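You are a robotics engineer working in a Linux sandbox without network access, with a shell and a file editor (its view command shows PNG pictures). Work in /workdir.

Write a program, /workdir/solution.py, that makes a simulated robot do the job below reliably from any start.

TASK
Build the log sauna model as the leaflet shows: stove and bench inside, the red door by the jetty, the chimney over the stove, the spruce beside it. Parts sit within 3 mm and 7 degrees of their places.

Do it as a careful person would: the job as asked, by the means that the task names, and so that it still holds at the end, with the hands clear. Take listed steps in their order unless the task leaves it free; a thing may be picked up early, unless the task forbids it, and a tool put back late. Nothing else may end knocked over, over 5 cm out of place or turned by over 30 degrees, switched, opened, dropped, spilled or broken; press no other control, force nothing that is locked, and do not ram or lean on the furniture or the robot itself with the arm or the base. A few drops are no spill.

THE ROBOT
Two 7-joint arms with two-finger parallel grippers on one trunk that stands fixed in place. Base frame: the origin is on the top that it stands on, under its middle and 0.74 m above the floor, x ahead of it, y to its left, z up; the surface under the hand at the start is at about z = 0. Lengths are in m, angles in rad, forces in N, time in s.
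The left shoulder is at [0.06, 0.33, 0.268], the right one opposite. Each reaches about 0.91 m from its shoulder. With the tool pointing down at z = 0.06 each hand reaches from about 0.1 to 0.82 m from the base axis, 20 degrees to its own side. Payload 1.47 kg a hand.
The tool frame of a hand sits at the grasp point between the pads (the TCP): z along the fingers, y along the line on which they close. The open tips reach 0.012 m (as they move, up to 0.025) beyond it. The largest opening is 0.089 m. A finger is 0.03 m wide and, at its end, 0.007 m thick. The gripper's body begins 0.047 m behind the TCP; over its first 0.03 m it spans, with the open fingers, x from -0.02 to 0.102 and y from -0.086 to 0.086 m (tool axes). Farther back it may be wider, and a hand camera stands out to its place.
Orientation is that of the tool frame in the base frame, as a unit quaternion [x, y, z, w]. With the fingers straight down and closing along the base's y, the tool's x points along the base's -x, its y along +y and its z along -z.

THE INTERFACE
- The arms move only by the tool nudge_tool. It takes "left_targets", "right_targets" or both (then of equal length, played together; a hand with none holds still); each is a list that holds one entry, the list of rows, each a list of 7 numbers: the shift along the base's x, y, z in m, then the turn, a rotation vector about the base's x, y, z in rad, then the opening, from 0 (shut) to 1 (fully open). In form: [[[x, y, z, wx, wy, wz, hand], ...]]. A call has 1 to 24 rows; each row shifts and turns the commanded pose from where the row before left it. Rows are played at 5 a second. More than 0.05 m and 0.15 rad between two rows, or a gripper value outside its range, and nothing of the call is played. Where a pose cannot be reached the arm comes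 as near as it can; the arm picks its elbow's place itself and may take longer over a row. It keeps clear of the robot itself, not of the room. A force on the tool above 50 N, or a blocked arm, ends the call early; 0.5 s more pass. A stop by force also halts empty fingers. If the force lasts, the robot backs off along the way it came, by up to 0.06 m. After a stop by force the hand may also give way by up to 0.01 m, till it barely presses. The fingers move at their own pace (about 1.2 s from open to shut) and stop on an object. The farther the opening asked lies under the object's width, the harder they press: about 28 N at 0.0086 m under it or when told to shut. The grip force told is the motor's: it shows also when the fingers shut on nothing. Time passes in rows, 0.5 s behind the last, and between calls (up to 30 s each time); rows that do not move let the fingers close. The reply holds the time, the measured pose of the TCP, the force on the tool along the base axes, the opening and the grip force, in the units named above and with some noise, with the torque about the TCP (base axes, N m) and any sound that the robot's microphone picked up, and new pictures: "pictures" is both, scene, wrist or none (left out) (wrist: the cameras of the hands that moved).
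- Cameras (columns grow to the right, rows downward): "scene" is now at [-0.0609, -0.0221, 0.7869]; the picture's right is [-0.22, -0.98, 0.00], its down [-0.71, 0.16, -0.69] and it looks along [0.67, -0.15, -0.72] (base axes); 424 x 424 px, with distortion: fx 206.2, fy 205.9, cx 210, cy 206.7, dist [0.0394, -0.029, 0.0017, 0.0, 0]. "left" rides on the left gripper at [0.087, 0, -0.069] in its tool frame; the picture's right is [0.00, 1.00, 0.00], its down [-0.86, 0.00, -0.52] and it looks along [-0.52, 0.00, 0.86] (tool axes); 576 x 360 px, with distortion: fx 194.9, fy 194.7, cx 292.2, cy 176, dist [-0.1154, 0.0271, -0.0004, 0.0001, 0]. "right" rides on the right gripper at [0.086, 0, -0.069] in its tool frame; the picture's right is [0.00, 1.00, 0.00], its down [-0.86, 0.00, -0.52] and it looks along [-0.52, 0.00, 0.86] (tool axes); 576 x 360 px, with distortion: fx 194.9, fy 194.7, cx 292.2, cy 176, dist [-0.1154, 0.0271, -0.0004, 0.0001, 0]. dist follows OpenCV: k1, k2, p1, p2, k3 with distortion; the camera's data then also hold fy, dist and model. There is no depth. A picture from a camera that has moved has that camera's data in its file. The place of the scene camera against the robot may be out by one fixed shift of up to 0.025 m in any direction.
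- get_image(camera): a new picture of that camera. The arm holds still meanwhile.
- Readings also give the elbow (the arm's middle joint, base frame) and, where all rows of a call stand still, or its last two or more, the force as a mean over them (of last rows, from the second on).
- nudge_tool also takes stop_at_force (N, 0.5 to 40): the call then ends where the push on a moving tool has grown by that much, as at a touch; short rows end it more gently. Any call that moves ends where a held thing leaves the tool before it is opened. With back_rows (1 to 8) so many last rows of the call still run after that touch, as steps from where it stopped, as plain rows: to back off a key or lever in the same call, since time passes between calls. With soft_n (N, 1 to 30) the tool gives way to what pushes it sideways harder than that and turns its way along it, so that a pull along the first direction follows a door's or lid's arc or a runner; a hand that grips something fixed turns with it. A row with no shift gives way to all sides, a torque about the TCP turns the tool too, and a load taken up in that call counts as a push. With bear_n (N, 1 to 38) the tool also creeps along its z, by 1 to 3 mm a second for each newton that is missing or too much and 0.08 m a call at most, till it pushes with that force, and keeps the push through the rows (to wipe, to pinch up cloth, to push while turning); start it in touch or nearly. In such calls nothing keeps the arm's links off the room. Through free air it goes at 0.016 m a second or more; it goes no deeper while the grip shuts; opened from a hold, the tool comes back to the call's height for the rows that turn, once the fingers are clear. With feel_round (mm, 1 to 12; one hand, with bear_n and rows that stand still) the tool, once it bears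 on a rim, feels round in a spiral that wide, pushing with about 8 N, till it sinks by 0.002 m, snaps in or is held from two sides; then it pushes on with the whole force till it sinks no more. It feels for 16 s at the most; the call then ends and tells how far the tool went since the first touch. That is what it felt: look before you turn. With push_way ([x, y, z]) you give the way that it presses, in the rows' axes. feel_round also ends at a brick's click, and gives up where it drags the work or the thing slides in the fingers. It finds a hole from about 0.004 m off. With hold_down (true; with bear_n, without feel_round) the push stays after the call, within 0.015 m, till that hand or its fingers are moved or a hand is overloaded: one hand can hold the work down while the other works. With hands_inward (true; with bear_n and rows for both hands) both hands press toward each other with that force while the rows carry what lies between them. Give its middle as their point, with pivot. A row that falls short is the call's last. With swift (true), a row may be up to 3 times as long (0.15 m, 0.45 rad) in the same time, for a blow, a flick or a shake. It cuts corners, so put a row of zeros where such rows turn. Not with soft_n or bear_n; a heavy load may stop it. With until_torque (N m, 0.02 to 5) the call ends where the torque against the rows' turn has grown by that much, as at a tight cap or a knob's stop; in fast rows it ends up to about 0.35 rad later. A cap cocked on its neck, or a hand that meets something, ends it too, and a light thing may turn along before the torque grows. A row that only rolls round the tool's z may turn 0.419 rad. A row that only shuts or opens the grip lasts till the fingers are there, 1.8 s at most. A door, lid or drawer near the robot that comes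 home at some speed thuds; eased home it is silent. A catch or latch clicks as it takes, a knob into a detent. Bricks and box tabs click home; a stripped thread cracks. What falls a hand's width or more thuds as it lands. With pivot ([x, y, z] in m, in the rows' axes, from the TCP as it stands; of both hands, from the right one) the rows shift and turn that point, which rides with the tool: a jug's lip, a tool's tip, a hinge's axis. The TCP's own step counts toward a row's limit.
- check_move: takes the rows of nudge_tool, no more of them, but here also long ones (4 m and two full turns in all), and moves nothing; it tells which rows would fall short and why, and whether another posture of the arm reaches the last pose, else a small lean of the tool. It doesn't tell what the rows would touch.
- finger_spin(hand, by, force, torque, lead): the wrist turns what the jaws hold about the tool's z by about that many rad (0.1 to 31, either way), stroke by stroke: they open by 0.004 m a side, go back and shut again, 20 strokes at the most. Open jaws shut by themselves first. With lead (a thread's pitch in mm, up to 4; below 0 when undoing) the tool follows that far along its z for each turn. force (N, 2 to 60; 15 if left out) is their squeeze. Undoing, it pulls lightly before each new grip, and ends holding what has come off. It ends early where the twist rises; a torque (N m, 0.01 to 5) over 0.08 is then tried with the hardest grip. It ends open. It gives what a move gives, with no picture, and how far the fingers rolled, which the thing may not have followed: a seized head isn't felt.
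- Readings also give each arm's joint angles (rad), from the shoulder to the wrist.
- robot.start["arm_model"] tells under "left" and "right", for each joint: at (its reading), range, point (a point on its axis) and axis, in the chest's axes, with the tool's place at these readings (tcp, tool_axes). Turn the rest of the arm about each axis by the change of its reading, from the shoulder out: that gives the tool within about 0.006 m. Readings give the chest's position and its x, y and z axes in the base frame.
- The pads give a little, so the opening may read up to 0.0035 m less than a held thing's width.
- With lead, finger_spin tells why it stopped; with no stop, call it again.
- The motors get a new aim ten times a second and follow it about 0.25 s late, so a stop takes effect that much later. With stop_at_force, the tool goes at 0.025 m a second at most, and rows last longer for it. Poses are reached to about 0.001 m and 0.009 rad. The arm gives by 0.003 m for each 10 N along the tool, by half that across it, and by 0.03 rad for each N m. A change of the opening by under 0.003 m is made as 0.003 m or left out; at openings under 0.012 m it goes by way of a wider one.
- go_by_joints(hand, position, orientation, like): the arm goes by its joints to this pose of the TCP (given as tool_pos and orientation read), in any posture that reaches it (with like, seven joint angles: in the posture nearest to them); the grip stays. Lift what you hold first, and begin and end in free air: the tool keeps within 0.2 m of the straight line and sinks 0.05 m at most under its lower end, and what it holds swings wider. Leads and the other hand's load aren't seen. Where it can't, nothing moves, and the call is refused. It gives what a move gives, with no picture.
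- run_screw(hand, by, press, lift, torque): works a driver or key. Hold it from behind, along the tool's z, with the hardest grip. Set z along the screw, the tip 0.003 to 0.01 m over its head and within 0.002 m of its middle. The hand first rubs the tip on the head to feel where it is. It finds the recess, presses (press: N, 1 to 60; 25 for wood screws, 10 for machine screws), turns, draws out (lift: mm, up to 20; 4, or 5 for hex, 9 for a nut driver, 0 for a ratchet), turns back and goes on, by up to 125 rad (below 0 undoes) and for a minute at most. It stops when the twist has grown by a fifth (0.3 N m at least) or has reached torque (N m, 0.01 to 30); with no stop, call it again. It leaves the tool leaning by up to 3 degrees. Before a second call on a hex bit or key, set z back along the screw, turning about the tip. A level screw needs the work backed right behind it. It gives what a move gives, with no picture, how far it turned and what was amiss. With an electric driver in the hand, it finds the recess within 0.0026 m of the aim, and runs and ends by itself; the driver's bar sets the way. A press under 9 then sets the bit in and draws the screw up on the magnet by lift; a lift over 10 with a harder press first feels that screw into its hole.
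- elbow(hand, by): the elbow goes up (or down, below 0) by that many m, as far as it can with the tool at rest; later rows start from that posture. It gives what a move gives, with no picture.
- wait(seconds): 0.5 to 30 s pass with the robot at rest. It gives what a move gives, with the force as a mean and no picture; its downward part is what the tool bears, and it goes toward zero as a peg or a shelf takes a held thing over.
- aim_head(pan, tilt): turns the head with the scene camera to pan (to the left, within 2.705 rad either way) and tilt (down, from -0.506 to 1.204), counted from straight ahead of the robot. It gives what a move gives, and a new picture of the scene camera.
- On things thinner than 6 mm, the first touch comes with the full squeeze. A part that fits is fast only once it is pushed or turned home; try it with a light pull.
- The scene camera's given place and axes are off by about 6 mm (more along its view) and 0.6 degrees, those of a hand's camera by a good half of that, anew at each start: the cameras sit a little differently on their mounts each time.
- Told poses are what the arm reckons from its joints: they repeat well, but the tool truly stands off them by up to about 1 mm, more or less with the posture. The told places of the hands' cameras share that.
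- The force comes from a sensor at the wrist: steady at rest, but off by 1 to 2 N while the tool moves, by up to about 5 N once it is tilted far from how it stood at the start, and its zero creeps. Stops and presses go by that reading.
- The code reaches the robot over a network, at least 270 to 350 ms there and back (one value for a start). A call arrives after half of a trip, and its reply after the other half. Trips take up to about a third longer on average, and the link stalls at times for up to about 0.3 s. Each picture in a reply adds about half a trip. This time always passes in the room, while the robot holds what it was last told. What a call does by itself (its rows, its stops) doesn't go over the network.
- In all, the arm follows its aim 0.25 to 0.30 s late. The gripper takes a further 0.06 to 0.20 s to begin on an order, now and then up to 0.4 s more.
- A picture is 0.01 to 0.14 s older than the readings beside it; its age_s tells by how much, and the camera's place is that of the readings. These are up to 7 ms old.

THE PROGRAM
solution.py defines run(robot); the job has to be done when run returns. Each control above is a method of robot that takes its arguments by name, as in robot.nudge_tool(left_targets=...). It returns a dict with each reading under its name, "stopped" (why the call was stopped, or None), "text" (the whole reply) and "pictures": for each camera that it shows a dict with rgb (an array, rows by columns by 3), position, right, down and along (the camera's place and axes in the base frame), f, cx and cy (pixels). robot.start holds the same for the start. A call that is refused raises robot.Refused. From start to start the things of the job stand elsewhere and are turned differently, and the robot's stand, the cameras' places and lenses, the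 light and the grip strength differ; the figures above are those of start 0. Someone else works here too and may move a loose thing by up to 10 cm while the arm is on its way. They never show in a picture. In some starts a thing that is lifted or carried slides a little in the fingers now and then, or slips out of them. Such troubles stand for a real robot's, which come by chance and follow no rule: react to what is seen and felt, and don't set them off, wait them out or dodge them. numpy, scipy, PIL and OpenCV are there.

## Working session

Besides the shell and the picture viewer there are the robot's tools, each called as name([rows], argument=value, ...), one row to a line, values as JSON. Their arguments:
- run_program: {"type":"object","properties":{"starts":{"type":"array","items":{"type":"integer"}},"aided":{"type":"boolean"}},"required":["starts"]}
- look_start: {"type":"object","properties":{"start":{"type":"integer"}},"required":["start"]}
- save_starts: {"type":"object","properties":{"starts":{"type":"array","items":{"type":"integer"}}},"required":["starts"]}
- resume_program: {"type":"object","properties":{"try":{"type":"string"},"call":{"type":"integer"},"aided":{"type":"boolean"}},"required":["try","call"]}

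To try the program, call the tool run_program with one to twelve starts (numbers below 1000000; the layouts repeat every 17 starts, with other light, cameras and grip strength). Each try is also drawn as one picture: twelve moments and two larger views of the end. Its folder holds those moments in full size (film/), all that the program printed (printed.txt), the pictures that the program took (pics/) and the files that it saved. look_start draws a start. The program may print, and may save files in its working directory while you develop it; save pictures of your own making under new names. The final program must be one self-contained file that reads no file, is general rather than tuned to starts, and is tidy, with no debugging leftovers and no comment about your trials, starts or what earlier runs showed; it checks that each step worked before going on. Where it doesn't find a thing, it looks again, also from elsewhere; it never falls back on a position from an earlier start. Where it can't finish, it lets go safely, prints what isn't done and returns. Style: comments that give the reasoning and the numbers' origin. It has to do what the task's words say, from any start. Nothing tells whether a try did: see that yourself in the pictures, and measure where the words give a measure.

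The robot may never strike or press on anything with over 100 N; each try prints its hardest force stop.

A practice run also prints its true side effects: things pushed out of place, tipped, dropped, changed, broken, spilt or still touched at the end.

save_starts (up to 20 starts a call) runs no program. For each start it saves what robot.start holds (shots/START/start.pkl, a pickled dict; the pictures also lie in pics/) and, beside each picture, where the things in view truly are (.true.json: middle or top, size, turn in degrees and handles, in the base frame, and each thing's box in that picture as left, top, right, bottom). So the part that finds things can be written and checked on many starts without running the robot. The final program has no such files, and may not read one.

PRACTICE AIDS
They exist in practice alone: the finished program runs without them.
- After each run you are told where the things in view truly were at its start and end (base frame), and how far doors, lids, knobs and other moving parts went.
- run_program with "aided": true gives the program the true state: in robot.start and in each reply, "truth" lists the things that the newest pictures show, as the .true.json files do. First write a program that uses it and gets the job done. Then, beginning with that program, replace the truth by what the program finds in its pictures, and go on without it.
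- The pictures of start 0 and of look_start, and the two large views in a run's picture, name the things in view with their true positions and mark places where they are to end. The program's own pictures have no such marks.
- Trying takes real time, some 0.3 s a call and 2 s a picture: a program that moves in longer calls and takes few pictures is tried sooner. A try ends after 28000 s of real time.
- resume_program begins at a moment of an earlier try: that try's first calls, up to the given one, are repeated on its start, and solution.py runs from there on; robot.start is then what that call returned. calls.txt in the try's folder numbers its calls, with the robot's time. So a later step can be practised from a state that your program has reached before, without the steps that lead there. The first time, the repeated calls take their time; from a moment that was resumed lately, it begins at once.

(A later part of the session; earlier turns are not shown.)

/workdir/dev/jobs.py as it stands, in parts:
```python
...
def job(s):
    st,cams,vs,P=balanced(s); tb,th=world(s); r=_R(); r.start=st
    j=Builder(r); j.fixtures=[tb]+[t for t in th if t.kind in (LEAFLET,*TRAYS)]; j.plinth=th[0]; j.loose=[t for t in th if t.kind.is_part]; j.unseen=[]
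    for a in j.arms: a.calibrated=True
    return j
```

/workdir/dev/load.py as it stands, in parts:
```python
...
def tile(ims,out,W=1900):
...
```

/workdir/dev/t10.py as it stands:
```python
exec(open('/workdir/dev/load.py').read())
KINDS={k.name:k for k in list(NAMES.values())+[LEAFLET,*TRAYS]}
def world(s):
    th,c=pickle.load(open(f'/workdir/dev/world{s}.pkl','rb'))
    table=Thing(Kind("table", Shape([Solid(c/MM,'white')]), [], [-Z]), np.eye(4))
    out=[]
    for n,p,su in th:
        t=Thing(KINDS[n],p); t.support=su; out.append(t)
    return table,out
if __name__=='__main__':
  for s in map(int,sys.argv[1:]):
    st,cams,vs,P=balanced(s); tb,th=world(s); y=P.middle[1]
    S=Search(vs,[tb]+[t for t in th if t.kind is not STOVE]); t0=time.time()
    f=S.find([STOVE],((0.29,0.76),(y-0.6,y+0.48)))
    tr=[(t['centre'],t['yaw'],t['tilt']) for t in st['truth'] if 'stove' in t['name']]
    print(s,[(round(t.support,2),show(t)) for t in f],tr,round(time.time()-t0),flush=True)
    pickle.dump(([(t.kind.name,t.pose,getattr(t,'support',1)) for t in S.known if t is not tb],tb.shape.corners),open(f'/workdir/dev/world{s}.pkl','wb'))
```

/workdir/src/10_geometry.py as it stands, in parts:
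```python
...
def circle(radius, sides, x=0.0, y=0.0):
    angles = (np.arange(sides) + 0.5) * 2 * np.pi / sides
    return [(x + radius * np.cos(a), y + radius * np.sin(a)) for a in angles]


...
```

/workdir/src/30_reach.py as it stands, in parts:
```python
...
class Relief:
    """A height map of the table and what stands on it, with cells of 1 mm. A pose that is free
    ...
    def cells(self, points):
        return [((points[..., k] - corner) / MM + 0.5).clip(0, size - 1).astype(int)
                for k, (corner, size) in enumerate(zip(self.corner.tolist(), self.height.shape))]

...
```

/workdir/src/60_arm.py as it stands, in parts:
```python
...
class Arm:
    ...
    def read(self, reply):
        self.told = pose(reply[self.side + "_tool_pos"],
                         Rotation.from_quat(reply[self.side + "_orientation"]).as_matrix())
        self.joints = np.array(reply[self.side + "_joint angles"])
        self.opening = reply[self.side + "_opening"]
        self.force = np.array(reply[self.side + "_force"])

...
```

```bash
cd /workdir; cat src/70_workshop.py src/80_job.py dev/tail.py
```

```text
# ---------------------------------------------------------------------------
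# What lies where, and the looking that keeps this true
# ---------------------------------------------------------------------------

KIT = [kind for kind, _ in building_steps()]
LOGS = (DOOR_LOG, LONG_LOG)         # alike but for the red patch
MOVED_AT_MOST = 0.13                # someone may move a thing by 0.1 m
SURE_SUPPORT = 0.4                  # true poses get more than this in close pictures


def obstacle(solid):
    return Thing(Kind("obstacle", Shape([solid])), np.eye(4))


def redness(log, views):
    """From 1 where the pictures show a door's patch on the log to -1 where they show wood there."""
    door, votes = Thing(DOOR_LOG, log.pose), [0.0] * 5
    for view in views:
        patch = np.isin(painted(view, door), np.flatnonzero(door.shape.colours == "red")) & view.open_pixels
        votes.extend((view.likeness("red") - view.likeness("wood"))[patch])
    return np.mean(votes)


class Workshop:
    def __init__(self, robot):
        self.arms = self.right, self.left = Arm(robot, "right"), Arm(robot, "left")
        self.plinth = None
        self.fixtures = []      # the table, the leaflet and the trays
        self.loose = []
        self.built = []         # these have .seat, their pose on the plinth
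        # Till it has been seen: a leaflet anywhere in front of the robot, and parts all over the table.
        self.unseen = [obstacle(prism([(160, 0), (160, 265), (195, 265), (350, 0)], -750, 450, "white", axis=1)),
                       obstacle(box(300, 800, -1100, 900, 0, 90, "white"))]

    @property
    def things(self):
        return self.fixtures + [self.plinth] * (self.plinth is not None) + self.built + self.loose

    def relief(self, *without):
        return Relief([thing for thing in self.things + self.unseen if thing not in without], floor=-0.02)

    def search(self, views, *without):
        """A search in these pictures that knows all the other things that they may show."""
        return Search(views, [thing for thing in self.things if thing not in without and any(
            length(thing.middle - view.pose[:3, 3]) < thing.shape.radius + 0.4 for view in views)])

    def go(self, arm, goal):
        """Take an arm to a pose, with the other one out of its way."""
        relief = self.relief()
        for other in self.arms:
            if other is not arm:
                other.park(relief)
        arm.travel(goal, relief)

    def look_down(self, arm, x, y, z, pitch):
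        """A wide picture from about there, or from as near to it as the arm gets with ease."""
        way = np.array([x, y]) - arm.chain.shoulder[:2]
        way *= min(1, 0.68 / length(way))
        arm.open_to(FULL_OPENING)
        self.go(arm, hand_pose([*(arm.chain.shoulder[:2] + way), z], np.arctan2(way[1], way[0]) / 2, pitch))
        view = arm.look()
        if arm.camera.white is None:
            arm.camera.balance(view)
        return view

    def look_at(self, point, distance, earlier=(), arm=None):
        """A picture of a point from about that far beyond the fingers, from another side than the earlier ones."""
        relief, choices = self.relief(), []
        yaw, lean, extra = (grid.ravel() for grid in np.meshgrid(np.arange(16) * np.pi / 8, (0, 0.3, 0.6, 0.9),
                                                                 (0, 0.03, 0.06, 0.1, 0.16, 0.25)))
        for viewer in [arm] if arm else self.arms:
            outward = unit((point - viewer.chain.shoulder) * [1, 1, 0])
            tools = (pose(point, turn(*np.outer(np.cross(outward, UP), lean))) @ hand_pose(np.zeros(3), yaw)
                     @ pose(np.outer(distance + extra, -Z) - 0.025 * X))
            eyes = (tools @ CAMERA_MOUNT)[:, :3, 3]
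            costs = posture_costs(viewer.chain, tools, relief) + extra / 0.04 + viewer.reluctance
            for view in earlier:
                costs += 6 * np.exp(-(length(unit(eyes - point) - unit(view.pose[:3, 3] - point)) / 0.5) ** 2)
            sight = np.linspace(eyes, point + 0.04 * unit(eyes - point), 30, axis=1)
            costs[relief.headroom(sight, 4) < 0] += 5
            costs[relief.headroom(apply(tools, np.vstack(hand_points(FULL_OPENING))), 12) < 0.025] = np.inf
            choices.append((costs.min(), viewer, tools[costs.argmin()]))
        cost, arm, tool = min(choices, key=lambda choice: choice[0])
        if np.isinf(cost):
            raise Trouble("no place to look from")
        if len(choices) > 1:
            self.calibrate(arm)
        arm.open_to(FULL_OPENING)
        self.go(arm, tool)
        return arm.look()

    def calibrate(self, arm):
        """Find how the camera sits on the hand, from pictures of the plinth taken from three sides.
        That the plinth lies flat on the table fixes the rest."""
        if arm.calibrated:
            return
        if arm.camera.white is None:
            self.look_down(arm, 0.52, 0.45 * arm.chain.shoulder[1], 0.33, 0.15)
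        views = []
        for _ in range(3):
            views.append(self.look_at(self.plinth.middle, 0.13, views, arm))
        for reaches in ((12, 10, 8, 6, 4), (4, 3, 3, 2, 2, 1.5, 1.5)):
            agreed = refine({self.plinth: doubt(10, 0.001, 0.01, 3)}, views, self.things, arm.camera, reaches)
        self.carry_along()
        arm.calibrated = agreed[self.plinth] > 0.5
        if not arm.calibrated:
            arm.camera.correction = np.eye(4)
            self.find_plinth()
            raise Trouble("the plinth was not where it had been seen")

    def carry_along(self):
        """What is built goes where the plinth goes."""
        for part in self.built:
            part.pose = self.plinth.pose @ part.seat

    def find_plinth(self):
        views = []
        for arm, y in ((self.right, -0.15), (self.right, -0.42), (self.right, -0.7), (self.left, 0.15), (self.left, 0.45)):
            views.append(self.look_down(arm, 0.52, y, 0.33, 0.15))
            found = Search(views).find([PLINTH], ((0.35, 0.7), (-0.8, 0.6)), 0.3) if len(views) > 1 else []
            if found:
                self.plinth = found[0]
                self.carry_along()
                return
        raise Trouble("the plinth is not to be seen")

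    def sweep(self, shift=0.0):
        """Overlapping pictures of the work area, which reaches 0.6 m to each side of the plinth."""
        views = []
        for k, y in enumerate(self.plinth.middle[1] + shift + np.arange(-0.5, 0.45, 0.115)):
            arm = self.right if y < 0.17 else self.left
            self.calibrate(arm)
            # In turn straight down on the far row, and back toward the leaflet's foot.
            views.append(self.look_down(arm, *((0.45, y, 0.19, 0.0) if (k + (shift != 0)) % 2 else (0.56, y, 0.21, 0.4))))
        return views

    def survey(self):
        """Find the plinth, then the large things, then the parts."""
        for arm in self.arms:
            arm.rise(max(0.34 - arm.pose[2, 3], 0))
        self.find_plinth()
        views, y = self.sweep(), self.plinth.middle[1]
        search = Search(views, [self.plinth])
        table = search.find_table(self.plinth.middle)
        leaflet = search.find([LEAFLET], ((0.15, 0.35), (y - 0.25, y + 0.25)))
        trays = search.find([NARROW_TRAY], ((0.42, 0.65), (y, y + 0.45))) + search.find([WIDE_TRAY], ((0.42, 0.65), (y - 0.5, y)))
        self.fixtures = [table] + leaflet + trays
        # Other things stand beyond the work area.
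        self.unseen = self.unseen[:not leaflet] + [obstacle(box(100, 850, y / MM + 560, 1000, 0, 150, "white"))]
        self.find_missing(views, self.work_area)

    @property
    def work_area(self):
        y = self.plinth.middle[1]
        return (0.27, 0.77), (y - 0.6, y + 0.5)

    def missing(self):
        """The kinds of the parts whose places are not known; all logs for the side walls count as long ones."""
        kinds = [LONG_LOG if kind in LOGS else kind for kind in KIT]
        for part in self.loose + self.built + [arm.load for arm in self.arms if arm.load]:
            kinds.remove(LONG_LOG if part.kind in LOGS else part.kind)
        return kinds

    def find_missing(self, views, area):
        search = self.search(views)
        # Large things first: a piece of a long log looks like a short one, and the roof's shadow like the stove.
        for group, least in (([ROOF], LEAST_SUPPORT), ([LONG_LOG], 0.5), ([LONG_LOG, GABLE, SHORT_LOG, BENCH], LEAST_SUPPORT),
                             ([SPRUCE], LEAST_SUPPORT), ([CHIMNEY], LEAST_SUPPORT), ([STOVE], LEAST_SUPPORT)):
            for part in search.find([kind for kind in self.missing() if kind in group], area, least):
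                self.loose.append(part)
                part.redness = redness(part, search.nearest_views(part)) if part.kind in LOGS else None
        self.tell_doors()

    def tell_doors(self):
        """The reddest of the loose logs are the door's."""
        doors = KIT.count(DOOR_LOG) - sum(part.kind is DOOR_LOG for part in self.built)
        for log in sorted((part for part in self.loose if part.kind in LOGS), key=lambda log: -log.redness):
            log.kind = DOOR_LOG if doors > 0 and log.redness > -0.3 else LONG_LOG
            doors -= log.kind is DOOR_LOG

    def confirm(self, part, views):
        """Fit a loose part to close pictures, and tell whether they bear it out."""
        if part.kind in LOGS:
            part.redness = redness(part, views)
            self.tell_doors()
        before = part.pose
        part.support = self.search(views, part).support(part)
        if part.support < SURE_SUPPORT:
            part.pose = before
        return part.support >= SURE_SUPPORT

    def examine(self, part, views=()):
        """Settle a doubtful part by close pictures from three sides. If it is not there, look round about."""
        views, middle = list(views), part.middle
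        while len(views) < 3:
            views.append(self.look_at(middle, 0.06 + 0.4 * part.shape.radius, views))
        self.loose.remove(part)
        self.find_near(part.kind, middle, views)

    def find_near(self, kind, point, views):
        for reach, least in ((0.025, SURE_SUPPORT - 0.1), (MOVED_AT_MOST, SURE_SUPPORT - 0.15)):
            if reach == MOVED_AT_MOST:
                for _ in range(2):
                    views = views + [self.look_at(point, 0.15, views[-1:])]
            found = self.search(views).find([kind], around(point, reach), least)
            if found:
                break
        for part in found:
            self.loose.append(part)
            part.examined = reach < MOVED_AT_MOST
            part.redness = redness(part, views) if kind in LOGS else None
        self.tell_doors()

    def take_stock(self):
        """Look again, also from elsewhere, till every part is known beyond doubt."""
        for shift in (0.06, -0.03, 0.03, None):
            for _ in range(2):
                for part in [part for part in self.loose if part.support < GOOD_SUPPORT and not part.examined]:
                    self.examine(part)
            if not self.missing() or shift is None:
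                return
            self.find_missing(self.sweep(shift), self.work_area)


# ---------------------------------------------------------------------------
# Building
# ---------------------------------------------------------------------------

class Builder(Workshop):
    def hover(self, arm, tool):
        """Go to a pose over this one, with the hand and its load 20 mm above all that stands near."""
        room = self.relief().headroom(apply(tool, arm.outline()), 8)
        self.go(arm, shifted(tool, max(HOVER, 0.02 - room) * UP))

    def take(self, move):
        arm, part, grip = move.arm, move.part, move.grip
        kind, planned = part.kind, part.pose @ move.frame
        part.pose = planned
        arm.open_to(FULL_OPENING)
        self.hover(arm, planned @ grip.tool)
        view = arm.look()
        if not self.confirm(part, [view]):
            self.examine(part, [view])
            raise Trouble(f"the {kind.name} was not where it had been seen")
        (cost,), (play,) = room_for_hand(kind, grip[None], part.pose, self.relief(part))
        if part.kind is not kind or np.isinf(cost):
            raise Trouble(f"the {kind.name} needs another grip")
        arm.open_to(grip.width + 2 * play)
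        if arm.approach(part.pose @ grip.tool, UP, (0.03, 0.015), touch=4) > 1.5 * MM:
            arm.rise(HOVER)
            self.examine(part)
            raise Trouble(f"the fingers met something on their way to the {kind.name}")
        arm.open_to(0)
        # The pads give, so the opening may read up to 3.5 mm short.
        if not -4 * MM < arm.opening - grip.width < 2 * MM:
            arm.open_to(grip.width + 2 * play)
            arm.rise(HOVER)
            self.examine(part)
            raise Trouble(f"the fingers did not close on the {kind.name} as they should")
        view = arm.look()
        self.loose.remove(part)
        arm.load = part
        part.pose, part.held, part.width = squared_up(inverse(arm.pose) @ part.pose, grip), True, grip.width
        refine({part: np.array([MM, 0.3 * MM, 0.3 * MM, 0.5 * DEG, 0.5 * DEG, 0.5 * DEG])}, [view], reaches=(2, 2, 1.5, 1.5))
        arm.rise(HOVER)

    def see_load(self, arm, view):
        """Find how the part sits in the fingers by now."""
        part = arm.load
        if arm.opening < part.width - 5 * MM:
            raise Trouble(f"the {part.kind.name} has slipped out of the fingers")
        steady = np.array([0.2 * MM] * 3 + [0.3 * DEG] * 3)
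        before = part.pose
        agreed = refine({part: steady}, [view], reaches=(1.5, 1.5))[part]
        slid = Thing(part.kind, before, held=True)
        # Between flat pads it can only slide along them and turn about the line of closing.
        agreed_slid = refine({slid: steady * [25, 1, 25, 1, 25, 1]}, [view], reaches=(8, 6, 4, 3, 2, 1.5, 1.5))[slid]
        print("   load", round(agreed, 2), round(agreed_slid, 2), (twist_between(before, part.pose) * 1000).round(1), (twist_between(before, slid.pose) * 1000).round(1))
        if agreed_slid > agreed + 0.08:
            part.pose = slid.pose

    def see_plinth(self, view):
        before = self.plinth.pose
        loads = [arm.load for arm in self.arms if arm.load]
        agreed = refine({self.plinth: doubt(3, 0.001, 0.01, 1)}, [view], self.things + loads)[self.plinth]
        print("   plinth", round(agreed, 2), (twist_between(before, self.plinth.pose) * 1000).round(1))
        if agreed < 0.45:
            self.plinth.pose = before
            raise Trouble("the plinth has been moved")
        self.carry_along()

    def put(self, arm, place, final):
        part = arm.load
        seat = inverse(self.plinth.pose) @ place
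        self.hover(arm, place @ inverse(part.pose))
        view = arm.look()
        self.see_load(arm, view)
        if final:
            self.see_plinth(view)
            place = self.plinth.pose @ seat
        grip = Grips(tool=inverse(part.pose)[None], width=np.array([part.width]))
        (cost,), (play,) = room_for_hand(part.kind, grip, place, self.relief())
        if np.isinf(cost):
            raise Trouble(f"no room for the fingers as they hold the {part.kind.name} now")
        tool = place @ grip.tool[0]
        short = arm.approach(shifted(tool, -1.5 * MM * UP), UP, (0.025, 0.02, 0.016), touch=4) - 1.5 * MM
        print("   short", round(short * 1000, 1), (twist_between(tool, arm.pose) * 1000).round(1), arm.force)
        if short > 1.5 * MM:
            arm.look()
            arm.call("nudge_tool", **{arm.side + "_targets": [[[0] * 7] * 4]}, bear_n=8, feel_round=3, push_way=[0, 0, -1])
            print("   felt", (twist_between(tool, arm.pose) * 1000).round(1), arm.force)
        part.pose, part.held, arm.load = arm.pose @ part.pose, False, None
        arm.open_to(part.width + 2 * play)
        arm.rise(HOVER)
        arm.open_to(FULL_OPENING)
        view = arm.look()
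        agreed = refine({part: doubt(2, 0.5, 1, 3)}, [view], self.things)[part]
        print("   put", round(agreed, 2), (twist_between(place, part.pose) * 1000).round(1))
        if final:
            part.seat = inverse(self.plinth.pose) @ part.pose
            self.built.append(part)
        else:
            self.loose.append(part)

    def advance(self, kind, seat):
        """Make the next move toward having a part of that kind in its seat."""
        self.take_stock()
        parts = [part for part in self.loose if part.kind is kind]
        if not parts:
            raise Trouble(f"no {kind.name} is to be seen")
        move = plan(parts, self.plinth.pose @ seat, self.relief, self.arms)
        if np.isinf(move.cost):
            raise Trouble(f"no way to take the {kind.name} to its place")
        if not move.arm.calibrated:
            return self.calibrate(move.arm)
        self.take(move)
        self.put(move.arm, move.place, move.final)

    def build(self):
        if not self.fixtures:
            self.survey()
        for count, (kind, seat) in enumerate(building_steps()):
            for _ in range(6):
                if len(self.built) == count:
                    try:
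                        self.advance(kind, seat)
                    except Trouble as trouble:
                        print(trouble)
                        if any(arm.load for arm in self.arms):
                            return
            if len(self.built) == count:
                return


def squared_up(place, grip):
    """A part's pose in the tool once the jaws have shut: they centre it and turn it to lie flat on them."""
    turned = turn_onto(place[:3, :3] @ grip.tool[:3, 1], Y) @ place[:3, :3]
    pinched = apply(place, grip.tool[:3, 3]) * [1, 0, 1]
    return pose(pinched - turned @ grip.tool[:3, 3], turned)


def run(robot):
    Builder(robot).build()


# ---- dev tail ----
import pickle, time, traceback, sys
np.set_printoptions(precision=3, suppress=True, linewidth=170)
def show(t): return f"{t.kind.name} {np.round(t.middle*1000).astype(int).tolist()} yaw {np.arctan2(t.pose[1,0],t.pose[0,0])/DEG:.0f} tilt {np.arccos(np.clip(t.pose[2,2],-1,1))/DEG:.0f} s{t.support:.2f}"
DEV = SimpleNamespace(calls=0, t0=time.time(), job=None, looks=0, reply=None, out=open('log.txt', 'w', buffering=1))
_print = print
def print(*a):
    _print(f"[{DEV.calls} {time.time()-DEV.t0:.0f}s]", *a, file=DEV.out)
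    if not str(a[0]).startswith(' '): _print(*a)
def _wrap(cls, name, before=None, after=None):
    old = getattr(cls, name)
    def new(self, *a, **k):
        if before: before(self, *a, **k)
        r = old(self, *a, **k)
        if after: after(self, r, *a, **k)
        return r
    setattr(cls, name, new)
def _state(j):
    f = lambda t: dict(vars(t), kind=t.kind.name, corners=t.shape.corners if t.kind.name in ('table', 'obstacle') else None)
    return dict(plinth=j.plinth and f(j.plinth), **{n: [f(t) for t in getattr(j, n)] for n in ('fixtures', 'loose', 'built', 'unseen')},
                arms=[dict({k: v for k, v in vars(a).items() if k not in ('robot', 'chain', 'camera', 'load')}, load=a.load and f(a.load), correction=a.camera.correction, white=a.camera.white) for a in j.arms])
def _called(arm, r, control, **k):
    DEV.calls += 1; DEV.reply = r
    if r['stopped']: print('     stopped:', r['stopped'][:150])
def _looked(arm, view):
    r = DEV.reply; DEV.looks += 1
    pickle.dump(dict(call=DEV.calls, side=arm.side, pic=r['pictures'][arm.side], opening=arm.opening, truth=r.get('truth'), state=_state(DEV.job), by=sys._getframe(2).f_code.co_name), open(f'look{DEV.calls:04d}.pkl', 'wb'))
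_wrap(Arm, 'call', after=_called); _wrap(Arm, 'look', after=_looked)
def _checkpoint(j, kind, seat):
    pickle.dump(_state(j), open(f'state{DEV.calls:04d}.pkl', 'wb')); print(' == step', len(j.built), kind.name)
_wrap(Builder, 'advance', before=_checkpoint)
_wrap(Builder, 'survey', after=lambda j, r: [print('  ', show(t), round(t.redness or 0, 2)) for t in j.things])
_wrap(Builder, 'find_near', after=lambda j, r, kind, *a: print('   find_near', kind.name, '->', show(j.loose[-1]) if j.loose and j.loose[-1].kind in (LOGS if kind in LOGS else [kind]) else None))
_wrap(Builder, 'calibrate', before=lambda j, a: setattr(DEV, 'cal', a.calibrated), after=lambda j, r, a: DEV.cal or print('   calibrated', a.side, twist_between(np.eye(4), a.camera.correction) * 1000))
def _conf(j, part, views): DEV.before = part.pose
_wrap(Builder, 'confirm', before=_conf, after=lambda j, r, part, views: print('   confirm', show(part), (twist_between(DEV.before, part.pose) * 1000).round(1), round(part.redness or 0, 2)))
_wrap(Builder, 'take', before=lambda j, m: print('   take', m.arm.side, show(m.part), f'cost {m.cost:.1f} final {m.final} handover {bool(m.handover)} slant', [round(np.arccos(np.clip(-(p @ m.grip.tool)[2, 2], -1, 1)) / DEG) for p in (m.part.pose @ m.frame, m.place)], 'grip', (m.grip.tool[:3, 3] * 1000).round(), 'w', round(m.grip.width * 1000)))
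def _restore(j, d):
    kinds = {k.name: k for k in globals().values() if isinstance(k, Kind)}
    def f(x):
        k = kinds.get(x['kind']) or Kind(x['kind'], Shape([Solid(x['corners'] / MM, 'white')]), [], [-Z])
        t = Thing(k, x['pose']); vars(t).update({a: b for a, b in x.items() if a not in ('kind', 'corners')}); return t
    j.plinth = d['plinth'] and f(d['plinth'])
    for n in ('fixtures', 'loose', 'built', 'unseen'): setattr(j, n, [f(x) for x in d[n]])
    for a, x in zip(j.arms, d['arms']):
        vars(a).update({k: v for k, v in x.items() if k not in ('load', 'correction', 'white')})
        a.load = x['load'] and f(x['load']); a.camera.correction, a.camera.white = x['correction'], x['white']
def run(robot):
    import os
    try:
        if robot.start['clock'] > 0:
            d, n = open('/workdir/dev/resume.txt').read().split(); DEV.calls = int(n)
            start = pickle.load(open(f'/workdir/runs/{d}/start.pkl', 'rb')); pickle.dump(start, open('start.pkl', 'wb'))
            robot.start = start; DEV.job = j = Builder(robot)
            _restore(j, pickle.load(open(f'/workdir/runs/{d}/state{int(n):04d}.pkl', 'rb')))
            j.build()
        else:
            pickle.dump(robot.start, open('start.pkl', 'wb')); DEV.job = j = Builder(robot)
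            j.build()
    except Exception:
        print(traceback.format_exc())
    print('end: built', len(DEV.job.built), f'{time.time()-DEV.t0:.0f}s cpu {time.process_time():.0f}s')
```

```bash
cd /workdir; cat src/50_search.py dev/load.py dev/jobs.py dev/t9.py dev/t11.py
```

```text
# ---------------------------------------------------------------------------
# Finding things: by colour first, then by edges
# ---------------------------------------------------------------------------

def painted(view, thing):
    """The number of the thing's solid that shows at each pixel (-1: none)."""
    place = thing.seen_from(view)
    numbers, depths = np.full(view.rgb.shape[:2], -1), np.full(view.rgb.shape[:2], np.inf)
    for number, solid in enumerate(thing.shape.solids):
        corners = apply(place, solid.corners)
        # The lens bends long edges, so the window is taken round points along them.
        pixels = view.camera.project(np.linspace(corners[:, None], corners[None], 5).reshape(-1, 3))
        (u0, v0), (u1, v1) = np.maximum([pixels.min(0) - 2, pixels.max(0) + 3], 0).astype(int)
        window = np.s_[v0:v1, u0:u1]
        planes = solid.planes @ inverse(place)
        rate = view.camera.rays[window] @ planes[:, :3].T + 1e-12
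        enter = np.where(rate < 0, -planes[:, 3] / rate, 0).max(2)
        hit = (enter < np.where(rate > 0, -planes[:, 3] / rate, np.inf).min(2)) & (enter < depths[window])
        numbers[window][hit], depths[window][hit] = number, enter[hit]
    return numbers


def coloured(view, thing):
    """The pixels within the thing's outline, and how like its colour there each of them is."""
    numbers = painted(view, thing)
    likeness = np.zeros(numbers.shape)
    for colour in set(thing.shape.colours):
        where = np.isin(numbers, np.flatnonzero(thing.shape.colours == colour))
        likeness[where] = view.likeness(colour)[where]
    return numbers >= 0, likeness


def grown(mask, pixels):
    return cv2.dilate(mask.astype(np.uint8), None, iterations=pixels) > 0


def ends_first(distances):
    """Weights by the distance from a thing's middle: ends and corners tell most of its place and length."""
    return 0.15 + (distances / distances.max(initial=1e-9)) ** 8


@functools.cache
def probes(kind, side):
    """For a thing on that side: points of it by colour, its main colour, and points round it."""
    def sample(points, count):
        odds = ends_first(length(points - shape.middle))
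        return random.choice(points, count, p=odds / odds.sum())

    if kind is LEAFLET:
        return leaflet_marks(), "print", leaflet_marks()["white"]
    shape, down, lying = kind.shape, kind.downs[side], kind.resting(kind.downs[side], 0, 0, 0, 0)
    random, steps = np.random.default_rng(0), np.linspace(-1, 1, 90) * (1.1 * shape.radius + 10 * MM)
    level = apply(inverse(lying), [(x, y, apply(lying, shape.middle)[2]) for x in steps for y in steps])
    enter, leave = shape.crossings(level, np.tile(down, (len(level), 1)))
    hit = (enter < leave).any(1)
    # Points inside a part show its colour from every side. The flat things are probed on top.
    solid = (leave - enter).argmax(1) if kind.is_part else np.where(enter < leave, enter, np.inf).argmin(1)
    enter, leave, colours = enter[hit, solid[hit]], leave[hit, solid[hit]], shape.colours[solid[hit]]
    points = level[hit] + np.outer(enter + (leave - enter) * random.uniform(0.2, 0.9, len(enter)) * kind.is_part, down)
    names, counts = np.unique(colours, return_counts=True)
    # Small patches get more than their share: they tell the thing's front from its back.
    shares, count = np.sqrt(counts) / np.sqrt(counts).sum(), 30 + round(shape.radius / (2 * MM))
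    own = {name: sample(points[colours == name], round(count * share))
           for name, share in zip(names, shares) if share > 0.15}
    if kind is STOVE:
        # Its top is as grey as the trays' felt: the four bright stones tell more of it.
        own["stone"] = np.repeat([solid.corners.mean(0) for solid in shape.solids[1:]], 8, axis=0)
    away = cv2.distanceTransform(1 - hit.reshape(90, 90).astype(np.uint8), cv2.DIST_L2, 3).ravel() * np.diff(steps)[0]
    ring = sample(level[np.abs(away - 6 * MM - 0.04 * shape.radius) < 2 * MM + 0.02 * shape.radius], count)
    beside = length(ring[:, None] - level[hit]).argmin(1)
    return own, names[counts.argmax()], ring + np.outer((enter + leave)[beside] / 2, down)


def grid_pitch(kind):
    return 3 * MM + kind.shape.radius / 40


def around(point, reach):
    return (point[0] - reach, point[0] + reach), (point[1] - reach, point[1] + reach)


LEAST_SUPPORT, GOOD_SUPPORT = 0.1, 0.55


class Search:
    """Looks for things in some pictures. Pixels that known things account for are left out."""

    def __init__(self, views, known=()):
        self.views, self.known, self.relief = views, [], Relief([])
        self.free = {view: view.open_pixels.copy() for view in views}
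        for thing in known:
            self.add(thing)

    def add(self, thing):
        self.known.append(thing)
        if not thing.held:
            self.relief.add(thing)
        for view in self.views if thing.kind not in TRAYS else ():
            if thing.kind.name == "table":
                outline = painted(view, thing) < 0
            else:
                outline, likeness = coloured(view, thing)
                self.free[view] &= ~grown(likeness > 0.2, 1) | (thing.kind is LEAFLET)
            # Shadows, the floor beyond the table and some of the leaflet's print are as dark as the stove.
            self.free[view] &= ~(grown(outline, 5) & (view.likeness("slate") + view.likeness("iron") > 0.2))

    def share(self, points, colour):
        """How like the colour each set of points looks. Near pictures count most, and
        what no picture shows counts as a third."""
        points = points.astype(np.float32)
        some = points[:, ::max(1, points.shape[1] // 2)]
        nearness = np.array([view.read(view.open_pixels, view.project(some)).any(1)
                             / length(some[:, 0] - view.pose[:3, 3]) ** 3 for view in self.views])
        nearness /= nearness.max(0) + 1e-9
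        total, weight = np.full(len(points), 0.03), np.full(len(points), 0.1)
        for view, near in zip(self.views, nearness):
            chosen = np.flatnonzero(near > 0.25)
            pixels = view.project(points[chosen])
            free = view.read(self.free[view], pixels)
            total[chosen] += near[chosen] * np.where(free, view.read(view.likeness(colour), pixels), 0.1).mean(1)
            weight[chosen] += near[chosen] * np.where(free, 1, 0.3).mean(1)
        return total / weight

    def colour_match(self, kind, side, places, thinned=1):
        own, main, around = probes(kind, side)
        match = sum(len(points) * self.share(apply(places, points[::thinned]), colour)
                    for colour, points in own.items()) / sum(map(len, own.values()))
        return match - 0.7 * self.share(apply(places, around[::thinned]), main)

    def grid(self, kind, side, area):
        """Of the poses on that side all over the area, those that fit the colours best at a first glance."""
        shape, down, pitch = kind.shape, kind.downs[side], grid_pitch(kind)
        x, y = (grid.ravel() for grid in np.meshgrid(*(np.arange(low, high, pitch) for low, high in area)))
        ground = self.relief.under(np.c_[x, y]) * kind.is_part
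        if kind.is_part:
            own, main, _ = probes(kind, side)
            # The stove's middle is hidden by its stones, so a compact part is tried at a few points.
            points = own[main][:6] if shape.radius < 0.025 else shape.middle[None]
            shares = self.share(apply(kind.resting(down, x, y, 0, ground), points), main)
            likely = np.argsort(-shares)[:np.clip((shares > 0.6 * shares.max()).sum(), 100, 2000)]
            x, y, ground = x[likely], y[likely], ground[likely]
        alike = np.isclose(kind.symmetries[:, :3, :3] @ down @ down, 1).sum()
        yaws = np.arange(0, 2 * np.pi / alike, 1.5 * pitch / shape.radius)
        places = kind.resting(down, x[:, None], y[:, None], yaws, ground[:, None]).reshape(-1, 4, 4)
        matches = [self.colour_match(kind, side, some, 4) for some in np.array_split(places, len(places) // 20000 + 1)]
        return places[np.argsort(-np.concatenate(matches))[:3000]]

    def guesses(self, kind, side, area, count):
        """So many different poses on that side that fit the pictures well, each bettered by random steps."""
        def match(places):
            # In a small area there is time to weigh the edges as well.
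            colours = self.colour_match(kind, side, places)
            return colours if np.ptp(area[0]) > 0.06 else colours / 2 + edge_match(
                Thing(kind, places[0]), places, self.nearest_views(Thing(kind, places[0]), 4))

        places = self.grid(kind, side, area)
        middle, random = pose(kind.shape.middle), np.random.default_rng(0)
        places = places[np.argsort(-match(places))] @ middle
        spread = grid_pitch(kind) * np.array([0.5, 0.5, 0, 0, 0, 1 / kind.shape.radius])
        for _ in range(count):
            best = places[0]
            for scale in (2.5, 1.5, 0.8, 0.4):
                tries = twisted(best, np.r_[[np.zeros(6)], random.normal(size=(100, 6)) * spread * scale])
                matches = match(tries @ inverse(middle))
                best = tries[matches.argmax()]
            yield matches.max(), best @ inverse(middle)
            others = inverse(places[0]) @ places
            aside = length(others[:, :3, 3] / np.minimum(kind.shape.high - kind.shape.low, 0.1)) > 0.7
            turned = np.abs(np.diagonal(others, axis1=1, axis2=2)).min(1) < np.cos(20 * DEG)
            places = places[aside | turned]
            if not len(places):
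                break

    def variants(self, kind, place):
        """Poses that colours hardly tell from this one: end for end, and leaning on what lies under it."""
        places, middle = [place], pose(kind.shape.middle)
        if kind.is_part and len(kind.symmetries) != 4:
            places.append(twisted(place @ middle, [0, 0, 0, 0, 0, np.pi]) @ inverse(middle))
        if kind.is_part and np.ptp(self.relief.under(apply(place, kind.shape.corners))) > 3 * MM:
            for flat, pivot in itertools.product(list(places), (X, -X, Y, -Y)):
                leaning = self.relief.let_down(kind.shape, flat, 0.1 * kind.shape.radius * pivot)
                if min(gap(leaning, other)[1] for other in places) > 2 * DEG:
                    places.append(leaning)
        return places

    def nearest_views(self, thing, count=5):
        points = apply(thing.pose, thing.shape.edges.point[::20])
        worth = np.array([(view.read(view.open_pixels, view.project(points)) / length(points - view.pose[:3, 3]) ** 2).sum()
                          for view in self.views])
        return [self.views[k] for k in np.argsort(-worth)[:count] if worth[k] > 0.15 * worth.max()]

    def colour_support(self, thing):
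        """How well its colours fill the thing's outline, less a part of how much they spill over it."""
        sums = np.zeros((2, 2))
        for view in self.nearest_views(thing):
            (outline, likeness), free = coloured(view, thing), self.free[view]
            zones = ((outline & view.open_pixels, np.where(free, likeness, 0.3)),
                     (free & grown(outline, 3) & ~grown(outline, 1), view.likeness(probes(thing.kind, 0)[1])))
            for k, (zone, values) in enumerate(zones):
                weights = ends_first(length(np.argwhere(zone)[:, ::-1] - view.project(thing.middle)))
                sums[k] += weights @ values[zone], weights.sum()
        inside, outside = sums[:, 0] / (sums[:, 1] + 1e-9)
        return inside - 0.6 * outside

    def support(self, thing, lean=0.3):
        """Fit the thing to the edges, and tell how well edges and colours then speak for it (up to 1)."""
        doubts = {thing: doubt(5, 1, lean, 5) if thing.kind.is_part else doubt(8, 0.001, 0.001, 3)}
        reaches = (9, 7, 5, 4, 3, 2, 1.5, 1.5)[0 if thing.shape.radius > 0.1 else 2:]
        edges = refine(doubts, self.nearest_views(thing), self.known, reaches=reaches)[thing]
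        # A part neither floats nor sinks into what it lies on.
        points = apply(thing.pose, thing.shape.skin(4 * MM))
        afloat = np.percentile(points[:, 2] - self.relief.under(points), 1) * thing.kind.is_part
        edges /= 1 + (afloat / (4 * MM)) ** 4
        return edges * self.colour_support(thing) if edges > 0.15 else 0.0

    def candidates(self, kind, area, tries):
        """Things fitted to the edges from the best guesses on each side, with their support."""
        guesses = [guess for side in range(len(kind.downs)) for guess in self.guesses(kind, side, area, tries)]
        least = max(match for match, _ in guesses) - 0.35
        things = [Thing(kind, variant) for match, place in guesses if match >= least
                  for variant in self.variants(kind, place)]
        return {thing: self.support(thing) for thing in things}

    def bettered(self, thing, support):
        """The best of a doubtful fit and of fits begun near it, on all sides, with its support."""
        supports, random = {thing: support}, np.random.default_rng(0)
        if support < GOOD_SUPPORT and thing.shape.radius < 0.1:
            supports |= self.candidates(thing.kind, around(thing.middle, 10 * MM), 3 if len(thing.kind.downs) < 4 else 1)
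        middle, size = pose(thing.shape.middle), thing.shape.high - thing.shape.low
        for _ in range(int(support < GOOD_SUPPORT) + int(support < 0.7)):
            best = max(supports, key=supports.get)
            shifts = random.normal(size=(4, 3)) * (MM + np.minimum(size / 15, 8 * MM)) @ best.pose[:3, :3].T * [1, 1, 0]
            turns = np.outer(random.normal(size=4), UP) * 6 * MM / thing.shape.radius
            places = twisted(best.pose @ middle, np.c_[shifts, turns]) @ inverse(middle)
            if thing.kind.is_part:
                places[::2] = [self.relief.let_down(thing.shape, place, 0) for place in places[::2]]
            supports |= {other: self.support(other) for other in (Thing(thing.kind, place) for place in places)}
        return max(supports.items(), key=lambda item: item[1])

    def find(self, wanted, area, least=LEAST_SUPPORT):
        """Things of the kinds that are listed, within the area ((x from, to), (y from, to)). The best
        supported one is taken first, since a part of a log or a gable looks much like another part."""
        found, wanted = [], list(wanted)
        for _ in range(len(wanted)):
            # Each round sees more clearly, with more of the pictures accounted for.
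            supports = {}
            for kind in dict.fromkeys(wanted):
                supports |= self.candidates(kind, area, wanted.count(kind) + 3)
            ranked = sorted(supports.items(), key=lambda item: -item[1])
            good = [item for item in ranked if item[1] > GOOD_SUPPORT]
            if not good:
                good = [max((self.bettered(*item) for item in ranked[:2]), key=lambda item: item[1])]
            if good[0][1] < least:
                break
            for thing, support in good:
                if thing.kind in wanted and all(other.shape.depths(apply(inverse(other.pose), thing.middle)).min() > 5 * MM
                                                for other in found):
                    thing, thing.support = self.bettered(thing, support) if support > GOOD_SUPPORT else (thing, support)
                    found.append(thing)
                    wanted.remove(thing.kind)
                    self.add(thing)
            if not wanted:
                break
        return found

    def find_table(self, middle):
        """The table's top: the hull of the large white patches at its level."""
        x, y = np.meshgrid(np.arange(-0.35, 0.5, 0.004) + middle[0], np.arange(-0.9, 0.9, 0.004) + middle[1])
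        points = np.dstack([x, y, 0 * x]).reshape(-1, 3)
        white = (self.share(points[:, None], "white") > 0.5).reshape(x.shape).astype(np.uint8)
        _, patches, stats, _ = cv2.connectedComponentsWithStats(cv2.morphologyEx(white, cv2.MORPH_OPEN, np.ones((4, 4))))
        top = points[((patches > 0) & (stats[patches, cv2.CC_STAT_AREA] > 400)).ravel(), :2] / MM
        outline = cv2.approxPolyDP(cv2.convexHull(top.astype(np.float32)), 4, True)[:, 0]
        table = Thing(Kind("table", Shape([prism(outline, -1, 0, "white", axis=2)])), np.eye(4))
        self.add(table)
        return table


import glob,pickle,time,sys,os
for _f in sorted(glob.glob('/workdir/src/*.py')): exec(compile(open(_f).read(),_f,'exec'))
np.set_printoptions(precision=3,suppress=True,linewidth=170)
def tile(ims,out,W=1900):
    rows=[];cur=[];x=0
    for im in ims:
        im=im[:,:W]
        if x+im.shape[1]>W: rows.append(cur);cur=[];x=0
        cur.append(im);x+=im.shape[1]
    rows.append(cur); o=[]; W=max(sum(i.shape[1] for i in r) for r in rows)
    for r in rows:
        h=max(i.shape[0] for i in r); a=np.zeros((h,W,3),'u1'); x=0
        for i in r: a[:i.shape[0],x:x+i.shape[1]]=i; x+=i.shape[1]
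        o.append(a)
    cv2.imwrite(out,np.vstack(o))
STARTS=(17,18,19,20,22,23,24,26,28,29,32,33)
def data(s,run='010'):
    d=pickle.load(open(f'/workdir/runs/{run}_start{s}/snaps.pkl','rb'))
    cams={h:Camera(d['start']['pictures'][h]) for h in ('left','right')}
    vs=[]
    for x in d['snaps']:
        v=View(cams[x['hand']],x['pic'],x['r'][x['hand']+'_opening']); v.tag=x['tag']; v.hand=x['hand']; v.r=x['r']; vs.append(v)
    return d['start'],cams,vs
def overlay(v,things,sc=2,roi=None,gain=1.2,only=None):
    if roi=='auto':
        uv=np.vstack([v.camera.project(apply(t.seen_from(v),t.shape.corners)) for t in (only or things)]); lo=np.clip(uv.min(0)-8,0,[560,340]).astype(int); hi=np.clip(uv.max(0)+8,lo+10,[575,359]).astype(int)
    elif roi is None: lo,hi=np.array([0,0]),np.array([576,360])
    else: lo,hi=np.array(roi[:2]),np.array(roi[2:])
    im=np.clip(v.rgb[...,::-1]*gain,0,255); im[~v.open_pixels,2]+=40
    im=cv2.resize(np.clip(im[lo[1]:hi[1],lo[0]:hi[0]],0,255).astype('u1'),None,fx=sc,fy=sc,interpolation=cv2.INTER_CUBIC)
    for t in things:
        i=visible_edges(v,t,things)
        for u in (v.camera.project(apply(t.seen_from(v),t.shape.edges.point[i]))-lo+.5)*sc-.5: cv2.circle(im,tuple(np.round(u*16).astype(int)),int(6+2*min(sc,4)),(255,255,0),-1,cv2.LINE_AA,4)
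    return im
def tw(T): return twist_between(np.eye(4),T)*1000
NAMES={'sauna plinth':PLINTH,'door log':DOOR_LOG,'long log':LONG_LOG,'short log':SHORT_LOG,'model gable':GABLE,'model roof':ROOF,'model stove':STOVE,'model sauna bench':BENCH,'model chimney':CHIMNEY,'model spruce':SPRUCE}
def calibrated(s):
    st,cams,vs=data(s)
    t=[t for t in st['truth'] if 'plinth' in t['name']][0]
    P=Thing(PLINTH,PLINTH.resting(-Z,*t['centre'][:2],t['yaw']*DEG,0)); f=f'/workdir/dev/cal{s}.pkl'
    if os.path.exists(f): P.pose,c=pickle.load(open(f,'rb'))
    else:
        c={}
        for h in ('left','right'):
            V=[v for v in vs if v.hand==h and length(v.pose[:3,3]-P.middle)<0.42]
            if not any(v.tag=='plinth' for v in V): continue
            refine({P:doubt(10,0.001,0.01,3)},V,camera=cams[h],reaches=(12,10,8,6,4))
            refine({P:doubt(10,0.001,0.01,3)},V,camera=cams[h],reaches=(4,3,3,2,2,1.5,1.5)); c[h]=cams[h].correction
        pickle.dump((P.pose,c),open(f,'wb'))
    for h in c: cams[h].correction=c[h]
    return st,cams,[v for v in vs if v.hand in c],P
def true_things(st):
    out=[]
    for t in st['truth']:
        if t.get('tilt') or 'plinth' in t['name']: continue
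        k=NAMES[t['name']]; g=0.009 if t['foot_top_z'][0]>0.004 else 0
        out.append(Thing(k,k.resting(-Z,*t['centre'][:2],t['yaw']*DEG,g)))
    return out
def balanced(s):
    st,cams,vs,P=calibrated(s)
    for h in cams:
        hv=[v for v in vs if v.hand==h and v.tag=='high']
        if hv: cams[h].balance(hv[0] if h=='right' else hv[-1])
    return st,cams,vs,P
def show(t): return f"{t.kind.name} {np.round(t.middle*1000).astype(int).tolist()} yaw {np.arctan2(t.pose[1,0],t.pose[0,0])/DEG:.0f} tilt {np.arccos(np.clip(t.pose[2,2],-1,1))/DEG:.0f}"
class _R: pass
def restore(run,state):
    r=_R(); r.start=pickle.load(open(f'/workdir/runs/{run}/start.pkl','rb')); j=Builder(r)
    kinds={k.name:k for k in globals().values() if isinstance(k,Kind)}
    def f(x):
        k=kinds.get(x['kind']) or Kind(x['kind'],Shape([Solid(x['corners']/MM,'white')]),[],[-Z])
        t=Thing(k,x['pose']); vars(t).update({a:b for a,b in x.items() if a not in('kind','corners')}); return t
    d=state if isinstance(state,dict) else pickle.load(open(f'/workdir/runs/{run}/state{state:04d}.pkl','rb'))
    j.plinth=d['plinth'] and f(d['plinth'])
    for n in ('fixtures','loose','built','unseen'): setattr(j,n,[f(x) for x in d[n]])
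    for a,x in zip(j.arms,d['arms']):
        vars(a).update({k:v for k,v in x.items() if k not in('load','correction','white')})
        a.load=x['load'] and f(x['load']); a.camera.correction,a.camera.white=x['correction'],x['white']
    return j
def looks(run,lo,hi=None):
    """(job state at the last look, views)"""
    L=[pickle.load(open(f,'rb')) for f in sorted(glob.glob(f'/workdir/runs/{run}/look*.pkl')) if lo<=int(f[-8:-4])<=(hi or lo)]
    j=restore(run,L[-1]['state']); V=[]
    for l in L:
        v=View(getattr(j,l['side']).camera,l['pic'],l['opening']); v.call,v.truth,v.by=l['call'],l['truth'],l['by']; V.append(v)
    return j,V
def crop(v,c,r=40,sc=4,things=(),gain=1.4):
    u=v.project(np.array(c,float)).astype(int); lo=np.clip(u-r,0,[576-2*r,360-2*r])
    return overlay(v,list(things),sc,(*lo,*(lo+2*r)),gain)
__name__='x'
exec(open('/workdir/dev/t10.py').read())
def job(s):
    st,cams,vs,P=balanced(s); tb,th=world(s); r=_R(); r.start=st
    j=Builder(r); j.fixtures=[tb]+[t for t in th if t.kind in (LEAFLET,*TRAYS)]; j.plinth=th[0]; j.loose=[t for t in th if t.kind.is_part]; j.unseen=[]
    for a in j.arms: a.calibrated=True
    return j
exec(open('/workdir/dev/jobs.py').read())
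B=building_steps()
for s,kind,step in ((29,STOVE,1),(29,SHORT_LOG,9),(29,GABLE,13),(33,GABLE,13),(33,STOVE,1),(17,SPRUCE,15)):
    j=job(s); part=min([t for t in j.loose if t.kind is kind],key=lambda t:abs(t.pose[2,2])); print('--',s)
    for _ in range(5):
        t0=time.time(); m=plan([part],j.plinth.pose@B[step][1],j.relief,j.arms); print('  ',show(part),f'cost {m.cost:.1f} {time.time()-t0:.0f}s',end=' ')
        if np.isinf(m.cost): print(); break
        sl=lambda T: round(np.arccos(np.clip(-T[2,2],-1,1))/DEG)
        if m.drag: print('drag',m.arm.side,len(m.drag.way),sl(part.pose@m.drag.tool),j.relief(part).arm_headroom(m.arm.chain,m.arm.chain.solve((part.pose@m.drag.tool)[None])[0])); part.pose=m.drag.way[-1]; continue
        g=m.handover.grip if m.handover else m.grip
        print(m.arm.side,'handover' if m.handover else '',sl(part.pose@m.frame@m.grip.tool),sl(m.place@g.tool),(m.grip.tool[:3,3]*1000).round(),(g.tool[:3,3]*1000).round(),m.final); part.pose=m.place
        if m.final: break
__name__='x'
exec(open('/workdir/dev/t10.py').read())
class R: pass
for s in map(int,sys.argv[1:]):
    st,cams,vs,P=balanced(s); tb,th=world(s); r=R(); r.start=st
    j=Builder(r); j.fixtures=[tb]+[t for t in th if t.kind in (LEAFLET,*TRAYS)]; j.plinth=th[0]; j.loose=[t for t in th if t.kind.is_part]; j.unseen=[]
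    j.right.calibrated=True; j.left.parked=True
    for t in j.loose:
        if t.kind is LONG_LOG: t.redness=redness(t,Search(vs).nearest_views(t))
    j.tell_doors(); print('--',s,sorted(round(float(t.redness),2) for t in j.loose if t.kind in LOGS))
    for kind,seat in building_steps():
      for _ in range(4):
        parts=[t for t in j.loose if t.kind is kind]; t0=time.time()
        if not parts: print('none',kind.name); break
        m=plan(parts,j.plinth.pose@seat,j.relief,j.arms)
        if np.isinf(m.cost): print('\n  NO PLAN',kind.name,[show(p) for p in parts],f'{time.time()-t0:.0f}s'); m.part=parts[0]; m.final=True; m.place=j.plinth.pose@seat
        else:
            sl=[round(np.arccos(np.clip(-(p@m.grip.tool)[2,2],-1,1))/DEG) for p in (m.part.pose@m.frame,m.place)]
            print(f"{kind.name[:5]}:{m.arm.side[0]}{'H' if m.handover else ''}{'' if m.final else '*'} {m.cost:.1f} {sl[0]}/{sl[1]} {time.time()-t0:.0f}s;",end=' ',flush=True)
        m.part.pose=m.place
        if m.final: j.loose.remove(m.part); j.built.append(m.part); break
    print()
```

```bash
cd /workdir; cat dev/t10.py; cat tr.py | head -20; ls runs/010_start29 | head; cat > dev/map.py <<'E'
exec(open('/workdir/dev/jobs.py').read())
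def relief_map(j,extra=(),area=((0.12,0.80),(-1.05,0.45))):
    r=Relief(j.things,area,floor=-0.02); h=np.clip((r.height+0.02)/0.09,0,1)
    im=cv2.applyColorMap((h*255).astype('u1'),cv2.COLORMAP_VIRIDIS)
    for p in extra:
        i,k=r.cells(np.array(p)[None]); cv2.circle(im,(int(k[0]),int(i[0])),3,(0,0,255),-1)
    return im[::-1,::-1].copy()
if sys.argv[0].endswith('map.py'):
    tile([relief_map(job(int(s))) for s in sys.argv[1:]],'/workdir/v/a.png')
E
python dev/map.py 29 33
```

```text
exec(open('/workdir/dev/load.py').read())
KINDS={k.name:k for k in list(NAMES.values())+[LEAFLET,*TRAYS]}
def world(s):
    th,c=pickle.load(open(f'/workdir/dev/world{s}.pkl','rb'))
    table=Thing(Kind("table", Shape([Solid(c/MM,'white')]), [], [-Z]), np.eye(4))
    out=[]
    for n,p,su in th:
        t=Thing(KINDS[n],p); t.support=su; out.append(t)
    return table,out
if __name__=='__main__':
  for s in map(int,sys.argv[1:]):
    st,cams,vs,P=balanced(s); tb,th=world(s); y=P.middle[1]
    S=Search(vs,[tb]+[t for t in th if t.kind is not STOVE]); t0=time.time()
    f=S.find([STOVE],((0.29,0.76),(y-0.6,y+0.48)))
    tr=[(t['centre'],t['yaw'],t['tilt']) for t in st['truth'] if 'stove' in t['name']]
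    print(s,[(round(t.support,2),show(t)) for t in f],tr,round(time.time()-t0),flush=True)
    pickle.dump(([(t.kind.name,t.pose,getattr(t,'support',1)) for t in S.known if t is not tb],tb.shape.corners),open(f'/workdir/dev/world{s}.pkl','wb'))
import json,pickle
def truth(i):
    out=[]
    for c in ['scene','right','left']:
        d=json.load(open(f'shots/{i}/pics/000_{c}.true.json'))
        for t in d['things']:
            if not any(t['name']==o['name'] and t['centre']==o['centre'] for o in out): out.append(t)
    return out
if __name__=='__main__':
    for i in range(17):
        d=pickle.load(open(f'shots/{i}/start.pkl','rb'))
        print('---',i,d['left_tool_pos'],d['right_tool_pos'])
        for t in sorted(truth(i),key=lambda t:(t['name'],t['centre'][0])):
            ex={k:v for k,v in t.items() if k not in('name','centre','size','yaw','tilt','foot_top_z','box')}
            print(' ',t['name'].replace('model ',''),*t['centre'],'y',int(t['yaw']),('t %d'%t['tilt'] if t['tilt'] else ''),*( t['foot_top_z'] if (t['tilt'] or t['foot_top_z'][0]<.005) else []),ex or '', end=';')
        print()
calls.txt
film
film.png
pics
printed.txt
snaps.pkl
solution.py
```

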